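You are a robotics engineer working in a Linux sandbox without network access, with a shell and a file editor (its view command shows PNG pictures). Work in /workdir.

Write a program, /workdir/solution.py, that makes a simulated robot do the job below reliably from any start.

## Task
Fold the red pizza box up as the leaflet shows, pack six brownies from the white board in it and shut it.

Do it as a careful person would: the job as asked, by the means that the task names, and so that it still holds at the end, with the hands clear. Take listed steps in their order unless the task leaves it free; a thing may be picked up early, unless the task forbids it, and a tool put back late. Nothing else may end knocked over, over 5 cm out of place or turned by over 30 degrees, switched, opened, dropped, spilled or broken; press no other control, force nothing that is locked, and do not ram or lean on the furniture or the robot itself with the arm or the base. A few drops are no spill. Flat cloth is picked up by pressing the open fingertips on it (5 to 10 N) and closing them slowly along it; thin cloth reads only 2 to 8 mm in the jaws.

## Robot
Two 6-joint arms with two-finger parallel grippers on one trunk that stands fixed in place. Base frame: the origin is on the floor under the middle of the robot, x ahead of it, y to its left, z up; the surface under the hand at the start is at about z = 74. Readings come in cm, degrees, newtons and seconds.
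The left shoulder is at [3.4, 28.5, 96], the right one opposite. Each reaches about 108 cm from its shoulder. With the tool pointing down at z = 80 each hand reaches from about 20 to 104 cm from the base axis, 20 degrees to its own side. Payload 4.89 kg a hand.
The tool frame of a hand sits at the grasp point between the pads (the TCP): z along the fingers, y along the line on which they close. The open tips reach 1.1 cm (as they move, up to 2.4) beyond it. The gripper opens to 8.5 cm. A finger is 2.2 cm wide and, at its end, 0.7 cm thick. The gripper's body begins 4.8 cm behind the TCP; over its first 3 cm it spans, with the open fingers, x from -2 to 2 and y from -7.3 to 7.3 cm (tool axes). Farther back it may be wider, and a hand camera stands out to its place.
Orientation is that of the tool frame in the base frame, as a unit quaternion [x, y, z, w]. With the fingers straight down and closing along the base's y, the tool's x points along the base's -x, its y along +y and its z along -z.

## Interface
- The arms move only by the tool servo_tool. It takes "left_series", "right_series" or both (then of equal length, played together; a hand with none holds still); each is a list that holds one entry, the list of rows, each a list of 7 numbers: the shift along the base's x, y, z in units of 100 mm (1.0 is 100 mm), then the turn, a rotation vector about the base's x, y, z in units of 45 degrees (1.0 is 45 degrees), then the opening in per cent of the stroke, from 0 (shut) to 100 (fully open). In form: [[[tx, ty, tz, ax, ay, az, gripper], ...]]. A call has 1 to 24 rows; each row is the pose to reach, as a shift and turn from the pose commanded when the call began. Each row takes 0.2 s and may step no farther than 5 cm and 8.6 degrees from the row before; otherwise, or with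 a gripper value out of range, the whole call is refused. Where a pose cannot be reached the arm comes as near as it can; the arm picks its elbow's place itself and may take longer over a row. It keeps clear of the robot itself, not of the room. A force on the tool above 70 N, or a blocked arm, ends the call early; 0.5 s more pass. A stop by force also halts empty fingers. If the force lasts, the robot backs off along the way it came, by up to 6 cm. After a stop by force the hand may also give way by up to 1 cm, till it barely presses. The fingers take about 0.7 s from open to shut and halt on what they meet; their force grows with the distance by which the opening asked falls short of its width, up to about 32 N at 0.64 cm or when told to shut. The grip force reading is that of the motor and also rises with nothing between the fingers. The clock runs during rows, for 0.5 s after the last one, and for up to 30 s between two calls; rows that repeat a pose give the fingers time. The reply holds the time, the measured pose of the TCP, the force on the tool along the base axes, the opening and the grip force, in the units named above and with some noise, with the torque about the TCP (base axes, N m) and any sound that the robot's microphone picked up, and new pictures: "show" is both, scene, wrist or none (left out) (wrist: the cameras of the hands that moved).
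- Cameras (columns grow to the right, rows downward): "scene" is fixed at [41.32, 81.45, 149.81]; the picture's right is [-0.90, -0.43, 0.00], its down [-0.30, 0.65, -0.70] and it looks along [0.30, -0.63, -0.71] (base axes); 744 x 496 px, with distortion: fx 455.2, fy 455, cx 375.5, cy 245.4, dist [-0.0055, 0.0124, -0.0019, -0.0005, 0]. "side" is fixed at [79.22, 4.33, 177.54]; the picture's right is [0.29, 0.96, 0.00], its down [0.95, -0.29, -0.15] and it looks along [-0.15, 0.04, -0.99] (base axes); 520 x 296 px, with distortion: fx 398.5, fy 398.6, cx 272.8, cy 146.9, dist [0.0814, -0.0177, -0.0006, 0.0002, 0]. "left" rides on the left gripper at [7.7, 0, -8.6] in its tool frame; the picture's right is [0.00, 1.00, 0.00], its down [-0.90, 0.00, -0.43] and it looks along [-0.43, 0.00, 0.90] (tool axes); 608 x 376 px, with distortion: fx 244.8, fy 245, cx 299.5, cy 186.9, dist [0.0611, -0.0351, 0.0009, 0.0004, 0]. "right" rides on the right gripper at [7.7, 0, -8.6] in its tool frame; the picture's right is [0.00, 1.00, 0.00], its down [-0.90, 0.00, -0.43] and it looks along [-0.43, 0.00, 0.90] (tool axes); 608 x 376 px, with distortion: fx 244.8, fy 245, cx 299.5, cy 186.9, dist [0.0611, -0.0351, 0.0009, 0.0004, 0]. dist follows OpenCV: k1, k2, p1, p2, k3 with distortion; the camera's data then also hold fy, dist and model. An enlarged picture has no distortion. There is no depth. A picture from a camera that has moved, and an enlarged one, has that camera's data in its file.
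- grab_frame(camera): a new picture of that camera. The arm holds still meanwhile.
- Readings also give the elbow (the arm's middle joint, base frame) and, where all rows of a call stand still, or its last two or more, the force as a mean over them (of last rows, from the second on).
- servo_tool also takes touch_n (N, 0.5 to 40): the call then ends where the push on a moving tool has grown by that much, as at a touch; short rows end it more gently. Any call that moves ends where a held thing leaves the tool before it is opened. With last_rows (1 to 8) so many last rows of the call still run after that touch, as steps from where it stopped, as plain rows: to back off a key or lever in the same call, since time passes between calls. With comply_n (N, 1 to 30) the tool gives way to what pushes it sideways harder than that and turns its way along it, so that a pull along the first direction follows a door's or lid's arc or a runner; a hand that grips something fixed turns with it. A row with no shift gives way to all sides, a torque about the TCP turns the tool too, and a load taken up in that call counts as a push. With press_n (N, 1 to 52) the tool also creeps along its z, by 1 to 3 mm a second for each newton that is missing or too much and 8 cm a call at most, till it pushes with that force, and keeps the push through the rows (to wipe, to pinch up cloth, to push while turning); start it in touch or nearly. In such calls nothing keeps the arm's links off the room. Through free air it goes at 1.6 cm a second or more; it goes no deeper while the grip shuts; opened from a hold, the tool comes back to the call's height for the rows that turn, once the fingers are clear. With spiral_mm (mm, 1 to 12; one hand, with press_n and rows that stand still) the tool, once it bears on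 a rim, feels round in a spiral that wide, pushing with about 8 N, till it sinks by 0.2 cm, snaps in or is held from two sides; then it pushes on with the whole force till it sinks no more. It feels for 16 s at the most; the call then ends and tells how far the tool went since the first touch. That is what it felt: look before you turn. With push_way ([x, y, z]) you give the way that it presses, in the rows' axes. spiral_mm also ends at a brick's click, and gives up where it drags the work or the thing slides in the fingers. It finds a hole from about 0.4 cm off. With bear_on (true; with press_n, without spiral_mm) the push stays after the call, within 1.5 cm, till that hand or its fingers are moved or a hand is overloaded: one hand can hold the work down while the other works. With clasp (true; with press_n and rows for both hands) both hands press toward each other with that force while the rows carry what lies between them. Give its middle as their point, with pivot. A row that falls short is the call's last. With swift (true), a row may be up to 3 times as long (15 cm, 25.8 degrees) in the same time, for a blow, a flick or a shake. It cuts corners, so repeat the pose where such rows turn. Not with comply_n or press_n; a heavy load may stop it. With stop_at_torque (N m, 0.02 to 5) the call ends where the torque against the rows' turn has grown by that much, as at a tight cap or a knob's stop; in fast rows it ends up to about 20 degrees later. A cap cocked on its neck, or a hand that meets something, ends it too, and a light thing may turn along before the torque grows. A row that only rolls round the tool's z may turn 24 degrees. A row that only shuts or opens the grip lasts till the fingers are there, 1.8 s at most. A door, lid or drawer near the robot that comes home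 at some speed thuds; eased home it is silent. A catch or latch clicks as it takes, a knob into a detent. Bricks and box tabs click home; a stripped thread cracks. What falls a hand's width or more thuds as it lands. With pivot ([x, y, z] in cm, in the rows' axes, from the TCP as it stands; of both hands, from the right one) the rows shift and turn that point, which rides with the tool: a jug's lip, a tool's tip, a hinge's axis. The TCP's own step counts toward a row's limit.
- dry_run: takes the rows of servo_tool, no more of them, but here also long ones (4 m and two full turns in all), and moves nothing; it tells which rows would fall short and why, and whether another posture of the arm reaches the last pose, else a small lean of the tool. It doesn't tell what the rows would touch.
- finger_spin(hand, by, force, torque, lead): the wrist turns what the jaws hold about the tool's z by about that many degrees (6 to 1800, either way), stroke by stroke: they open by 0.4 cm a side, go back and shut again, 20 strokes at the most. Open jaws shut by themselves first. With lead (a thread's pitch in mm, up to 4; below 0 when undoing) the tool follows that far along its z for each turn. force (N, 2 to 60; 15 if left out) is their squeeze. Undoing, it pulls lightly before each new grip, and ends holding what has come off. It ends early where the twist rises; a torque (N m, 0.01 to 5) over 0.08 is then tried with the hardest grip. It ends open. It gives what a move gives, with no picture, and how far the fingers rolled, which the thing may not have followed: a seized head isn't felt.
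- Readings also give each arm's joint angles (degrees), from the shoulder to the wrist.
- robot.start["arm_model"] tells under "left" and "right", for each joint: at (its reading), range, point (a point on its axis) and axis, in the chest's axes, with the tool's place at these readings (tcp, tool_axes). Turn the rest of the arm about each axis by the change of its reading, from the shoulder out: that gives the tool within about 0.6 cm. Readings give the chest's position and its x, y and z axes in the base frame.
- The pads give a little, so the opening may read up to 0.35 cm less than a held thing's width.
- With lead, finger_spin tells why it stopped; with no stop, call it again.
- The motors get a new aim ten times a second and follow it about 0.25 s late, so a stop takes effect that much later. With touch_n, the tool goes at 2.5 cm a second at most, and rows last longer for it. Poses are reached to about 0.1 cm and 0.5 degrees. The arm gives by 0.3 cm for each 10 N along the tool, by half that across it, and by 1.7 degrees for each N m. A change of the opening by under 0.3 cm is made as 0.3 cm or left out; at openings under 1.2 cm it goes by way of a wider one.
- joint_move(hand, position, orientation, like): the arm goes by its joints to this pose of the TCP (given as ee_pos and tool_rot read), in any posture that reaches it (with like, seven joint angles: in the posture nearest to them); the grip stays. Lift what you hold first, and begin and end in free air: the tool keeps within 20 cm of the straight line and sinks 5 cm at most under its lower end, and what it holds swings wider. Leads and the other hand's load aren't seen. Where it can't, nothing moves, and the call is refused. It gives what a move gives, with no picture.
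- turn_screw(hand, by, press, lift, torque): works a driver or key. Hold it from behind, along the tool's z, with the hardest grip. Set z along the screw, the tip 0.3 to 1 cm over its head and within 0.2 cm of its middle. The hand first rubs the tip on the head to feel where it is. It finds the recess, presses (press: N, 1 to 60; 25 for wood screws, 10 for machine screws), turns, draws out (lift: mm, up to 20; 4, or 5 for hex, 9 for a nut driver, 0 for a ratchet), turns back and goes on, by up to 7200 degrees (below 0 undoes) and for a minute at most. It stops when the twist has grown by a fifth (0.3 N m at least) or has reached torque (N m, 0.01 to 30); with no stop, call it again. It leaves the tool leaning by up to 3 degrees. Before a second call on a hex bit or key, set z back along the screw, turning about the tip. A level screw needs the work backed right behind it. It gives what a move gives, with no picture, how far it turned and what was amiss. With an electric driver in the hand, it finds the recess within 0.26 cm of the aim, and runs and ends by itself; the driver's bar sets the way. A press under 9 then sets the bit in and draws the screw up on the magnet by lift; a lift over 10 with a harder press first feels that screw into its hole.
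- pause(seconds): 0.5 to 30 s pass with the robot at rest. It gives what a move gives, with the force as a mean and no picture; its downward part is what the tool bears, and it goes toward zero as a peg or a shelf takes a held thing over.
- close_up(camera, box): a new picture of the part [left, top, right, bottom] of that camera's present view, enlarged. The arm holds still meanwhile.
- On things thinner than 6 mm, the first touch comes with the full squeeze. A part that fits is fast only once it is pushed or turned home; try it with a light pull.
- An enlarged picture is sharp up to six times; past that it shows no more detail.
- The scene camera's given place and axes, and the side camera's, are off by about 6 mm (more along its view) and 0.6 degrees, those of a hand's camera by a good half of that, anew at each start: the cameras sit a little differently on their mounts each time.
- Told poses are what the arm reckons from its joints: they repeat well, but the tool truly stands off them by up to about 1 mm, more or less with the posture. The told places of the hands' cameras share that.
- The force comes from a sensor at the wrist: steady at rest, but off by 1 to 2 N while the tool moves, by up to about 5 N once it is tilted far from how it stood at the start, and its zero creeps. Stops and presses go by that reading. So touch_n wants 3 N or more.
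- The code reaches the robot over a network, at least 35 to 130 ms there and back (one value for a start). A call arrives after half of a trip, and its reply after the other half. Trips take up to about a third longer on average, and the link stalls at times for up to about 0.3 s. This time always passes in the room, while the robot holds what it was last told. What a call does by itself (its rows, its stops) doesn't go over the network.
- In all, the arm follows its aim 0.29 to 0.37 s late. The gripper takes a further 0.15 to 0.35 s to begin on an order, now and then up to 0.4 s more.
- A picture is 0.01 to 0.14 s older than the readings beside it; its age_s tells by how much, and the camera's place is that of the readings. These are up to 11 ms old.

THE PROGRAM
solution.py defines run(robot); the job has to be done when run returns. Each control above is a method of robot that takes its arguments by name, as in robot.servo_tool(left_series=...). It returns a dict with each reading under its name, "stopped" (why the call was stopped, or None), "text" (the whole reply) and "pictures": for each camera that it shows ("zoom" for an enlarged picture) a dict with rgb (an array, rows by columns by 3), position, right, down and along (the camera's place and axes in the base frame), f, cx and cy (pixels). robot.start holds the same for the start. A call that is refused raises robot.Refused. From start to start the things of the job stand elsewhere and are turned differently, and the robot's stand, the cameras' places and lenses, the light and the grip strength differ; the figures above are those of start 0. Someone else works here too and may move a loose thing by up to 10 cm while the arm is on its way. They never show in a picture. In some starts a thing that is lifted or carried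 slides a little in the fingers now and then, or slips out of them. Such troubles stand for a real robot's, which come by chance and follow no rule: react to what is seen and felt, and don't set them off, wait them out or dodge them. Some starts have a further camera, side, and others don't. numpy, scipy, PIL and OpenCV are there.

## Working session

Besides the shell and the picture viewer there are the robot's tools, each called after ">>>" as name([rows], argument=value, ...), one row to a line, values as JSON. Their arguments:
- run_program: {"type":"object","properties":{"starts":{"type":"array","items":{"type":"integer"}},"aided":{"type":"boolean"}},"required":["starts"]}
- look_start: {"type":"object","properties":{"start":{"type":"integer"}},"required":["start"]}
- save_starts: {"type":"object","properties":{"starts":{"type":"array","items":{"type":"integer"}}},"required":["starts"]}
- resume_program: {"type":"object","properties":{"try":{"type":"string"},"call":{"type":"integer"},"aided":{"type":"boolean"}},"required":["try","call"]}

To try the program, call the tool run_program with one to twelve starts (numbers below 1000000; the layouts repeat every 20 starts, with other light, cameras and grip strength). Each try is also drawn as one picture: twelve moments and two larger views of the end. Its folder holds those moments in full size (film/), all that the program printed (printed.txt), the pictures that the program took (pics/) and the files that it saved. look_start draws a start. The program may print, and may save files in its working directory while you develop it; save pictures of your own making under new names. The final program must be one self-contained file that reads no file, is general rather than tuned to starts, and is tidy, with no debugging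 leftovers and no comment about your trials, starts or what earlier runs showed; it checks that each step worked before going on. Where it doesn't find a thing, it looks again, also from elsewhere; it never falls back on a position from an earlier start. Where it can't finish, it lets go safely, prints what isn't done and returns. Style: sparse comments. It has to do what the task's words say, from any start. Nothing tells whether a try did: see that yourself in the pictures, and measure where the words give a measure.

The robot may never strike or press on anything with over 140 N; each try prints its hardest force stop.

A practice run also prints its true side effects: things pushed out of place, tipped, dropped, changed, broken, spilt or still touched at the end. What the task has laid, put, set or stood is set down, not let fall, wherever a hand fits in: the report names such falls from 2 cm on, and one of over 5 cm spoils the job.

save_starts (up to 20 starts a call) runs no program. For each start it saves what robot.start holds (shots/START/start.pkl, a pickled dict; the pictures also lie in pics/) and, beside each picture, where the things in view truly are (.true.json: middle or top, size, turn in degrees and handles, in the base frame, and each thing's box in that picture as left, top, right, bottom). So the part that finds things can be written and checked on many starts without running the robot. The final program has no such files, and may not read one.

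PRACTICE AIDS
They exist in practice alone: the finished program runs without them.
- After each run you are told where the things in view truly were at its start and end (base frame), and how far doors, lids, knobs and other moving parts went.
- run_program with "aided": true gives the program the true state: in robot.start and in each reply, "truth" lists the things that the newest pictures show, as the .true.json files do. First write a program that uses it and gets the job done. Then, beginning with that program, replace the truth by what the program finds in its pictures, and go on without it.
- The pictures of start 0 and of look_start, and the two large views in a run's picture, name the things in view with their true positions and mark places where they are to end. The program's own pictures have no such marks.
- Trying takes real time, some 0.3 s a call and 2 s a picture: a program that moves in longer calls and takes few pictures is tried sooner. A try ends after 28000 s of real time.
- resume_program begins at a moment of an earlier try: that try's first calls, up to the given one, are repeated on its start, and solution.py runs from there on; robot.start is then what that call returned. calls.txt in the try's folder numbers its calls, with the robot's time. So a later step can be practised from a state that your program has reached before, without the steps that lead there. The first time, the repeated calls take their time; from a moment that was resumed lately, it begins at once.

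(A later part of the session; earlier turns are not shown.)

View /workdir/v/ends_070.png

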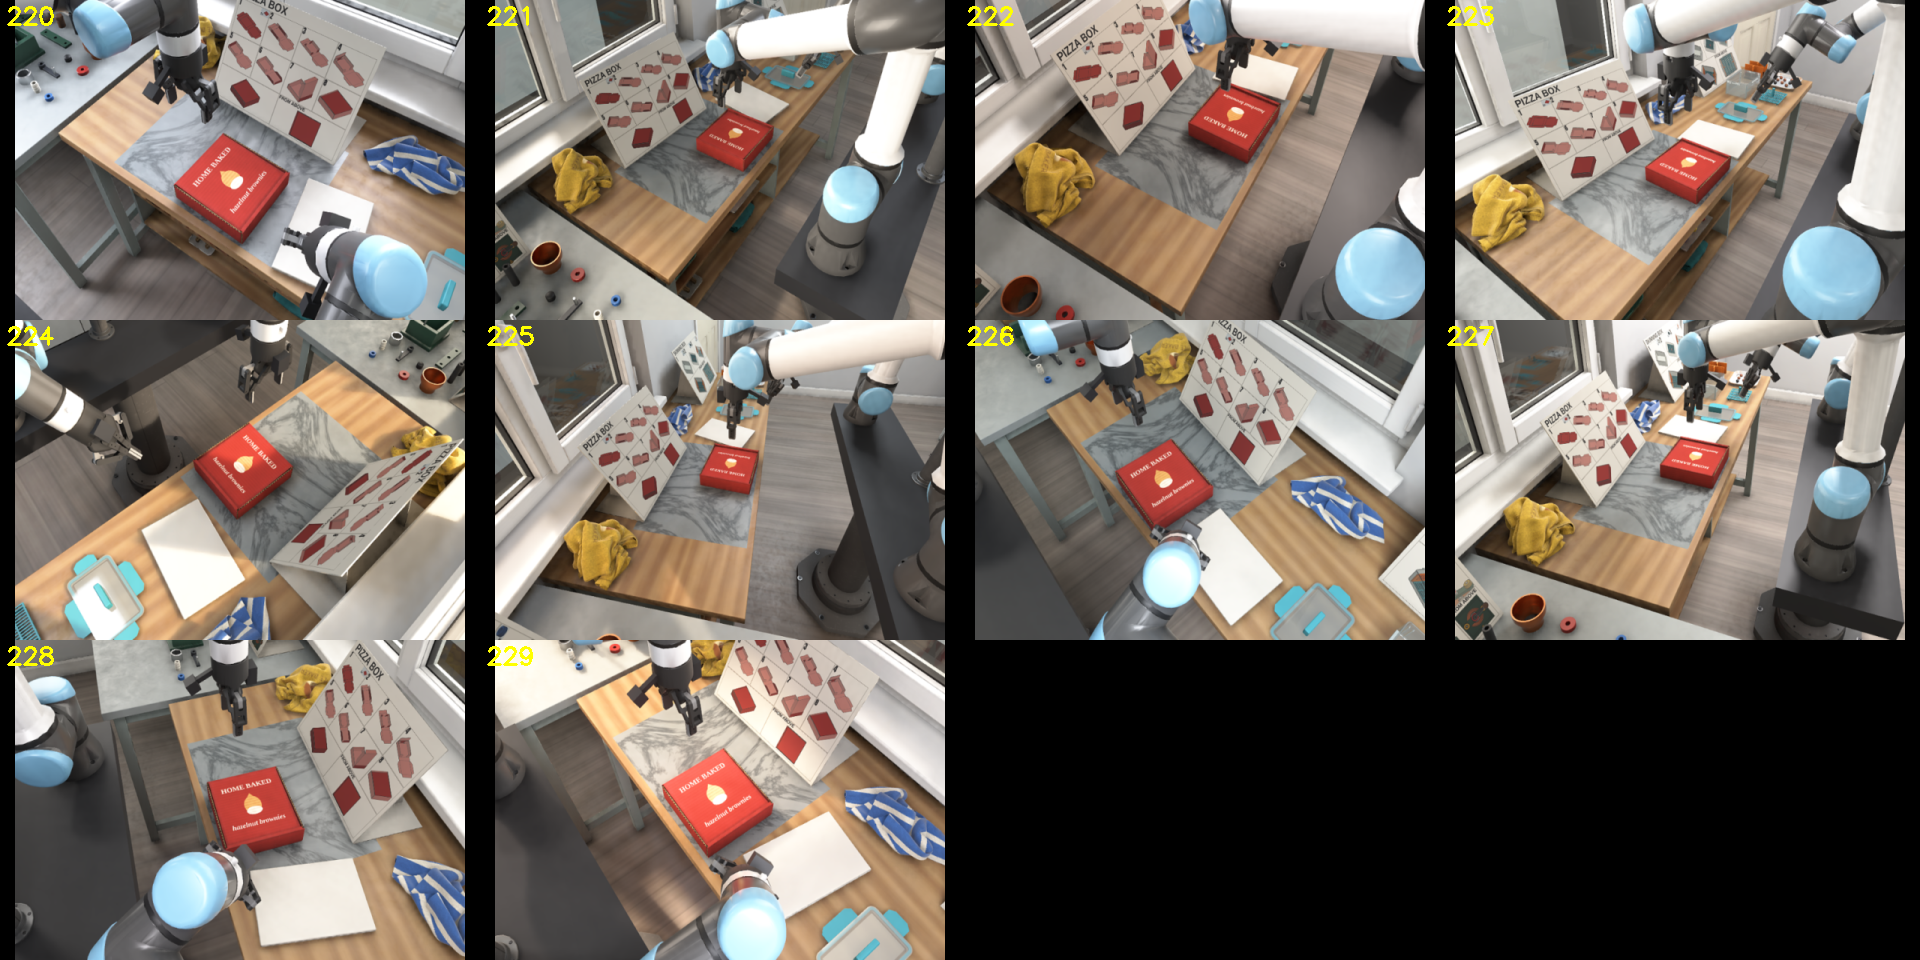

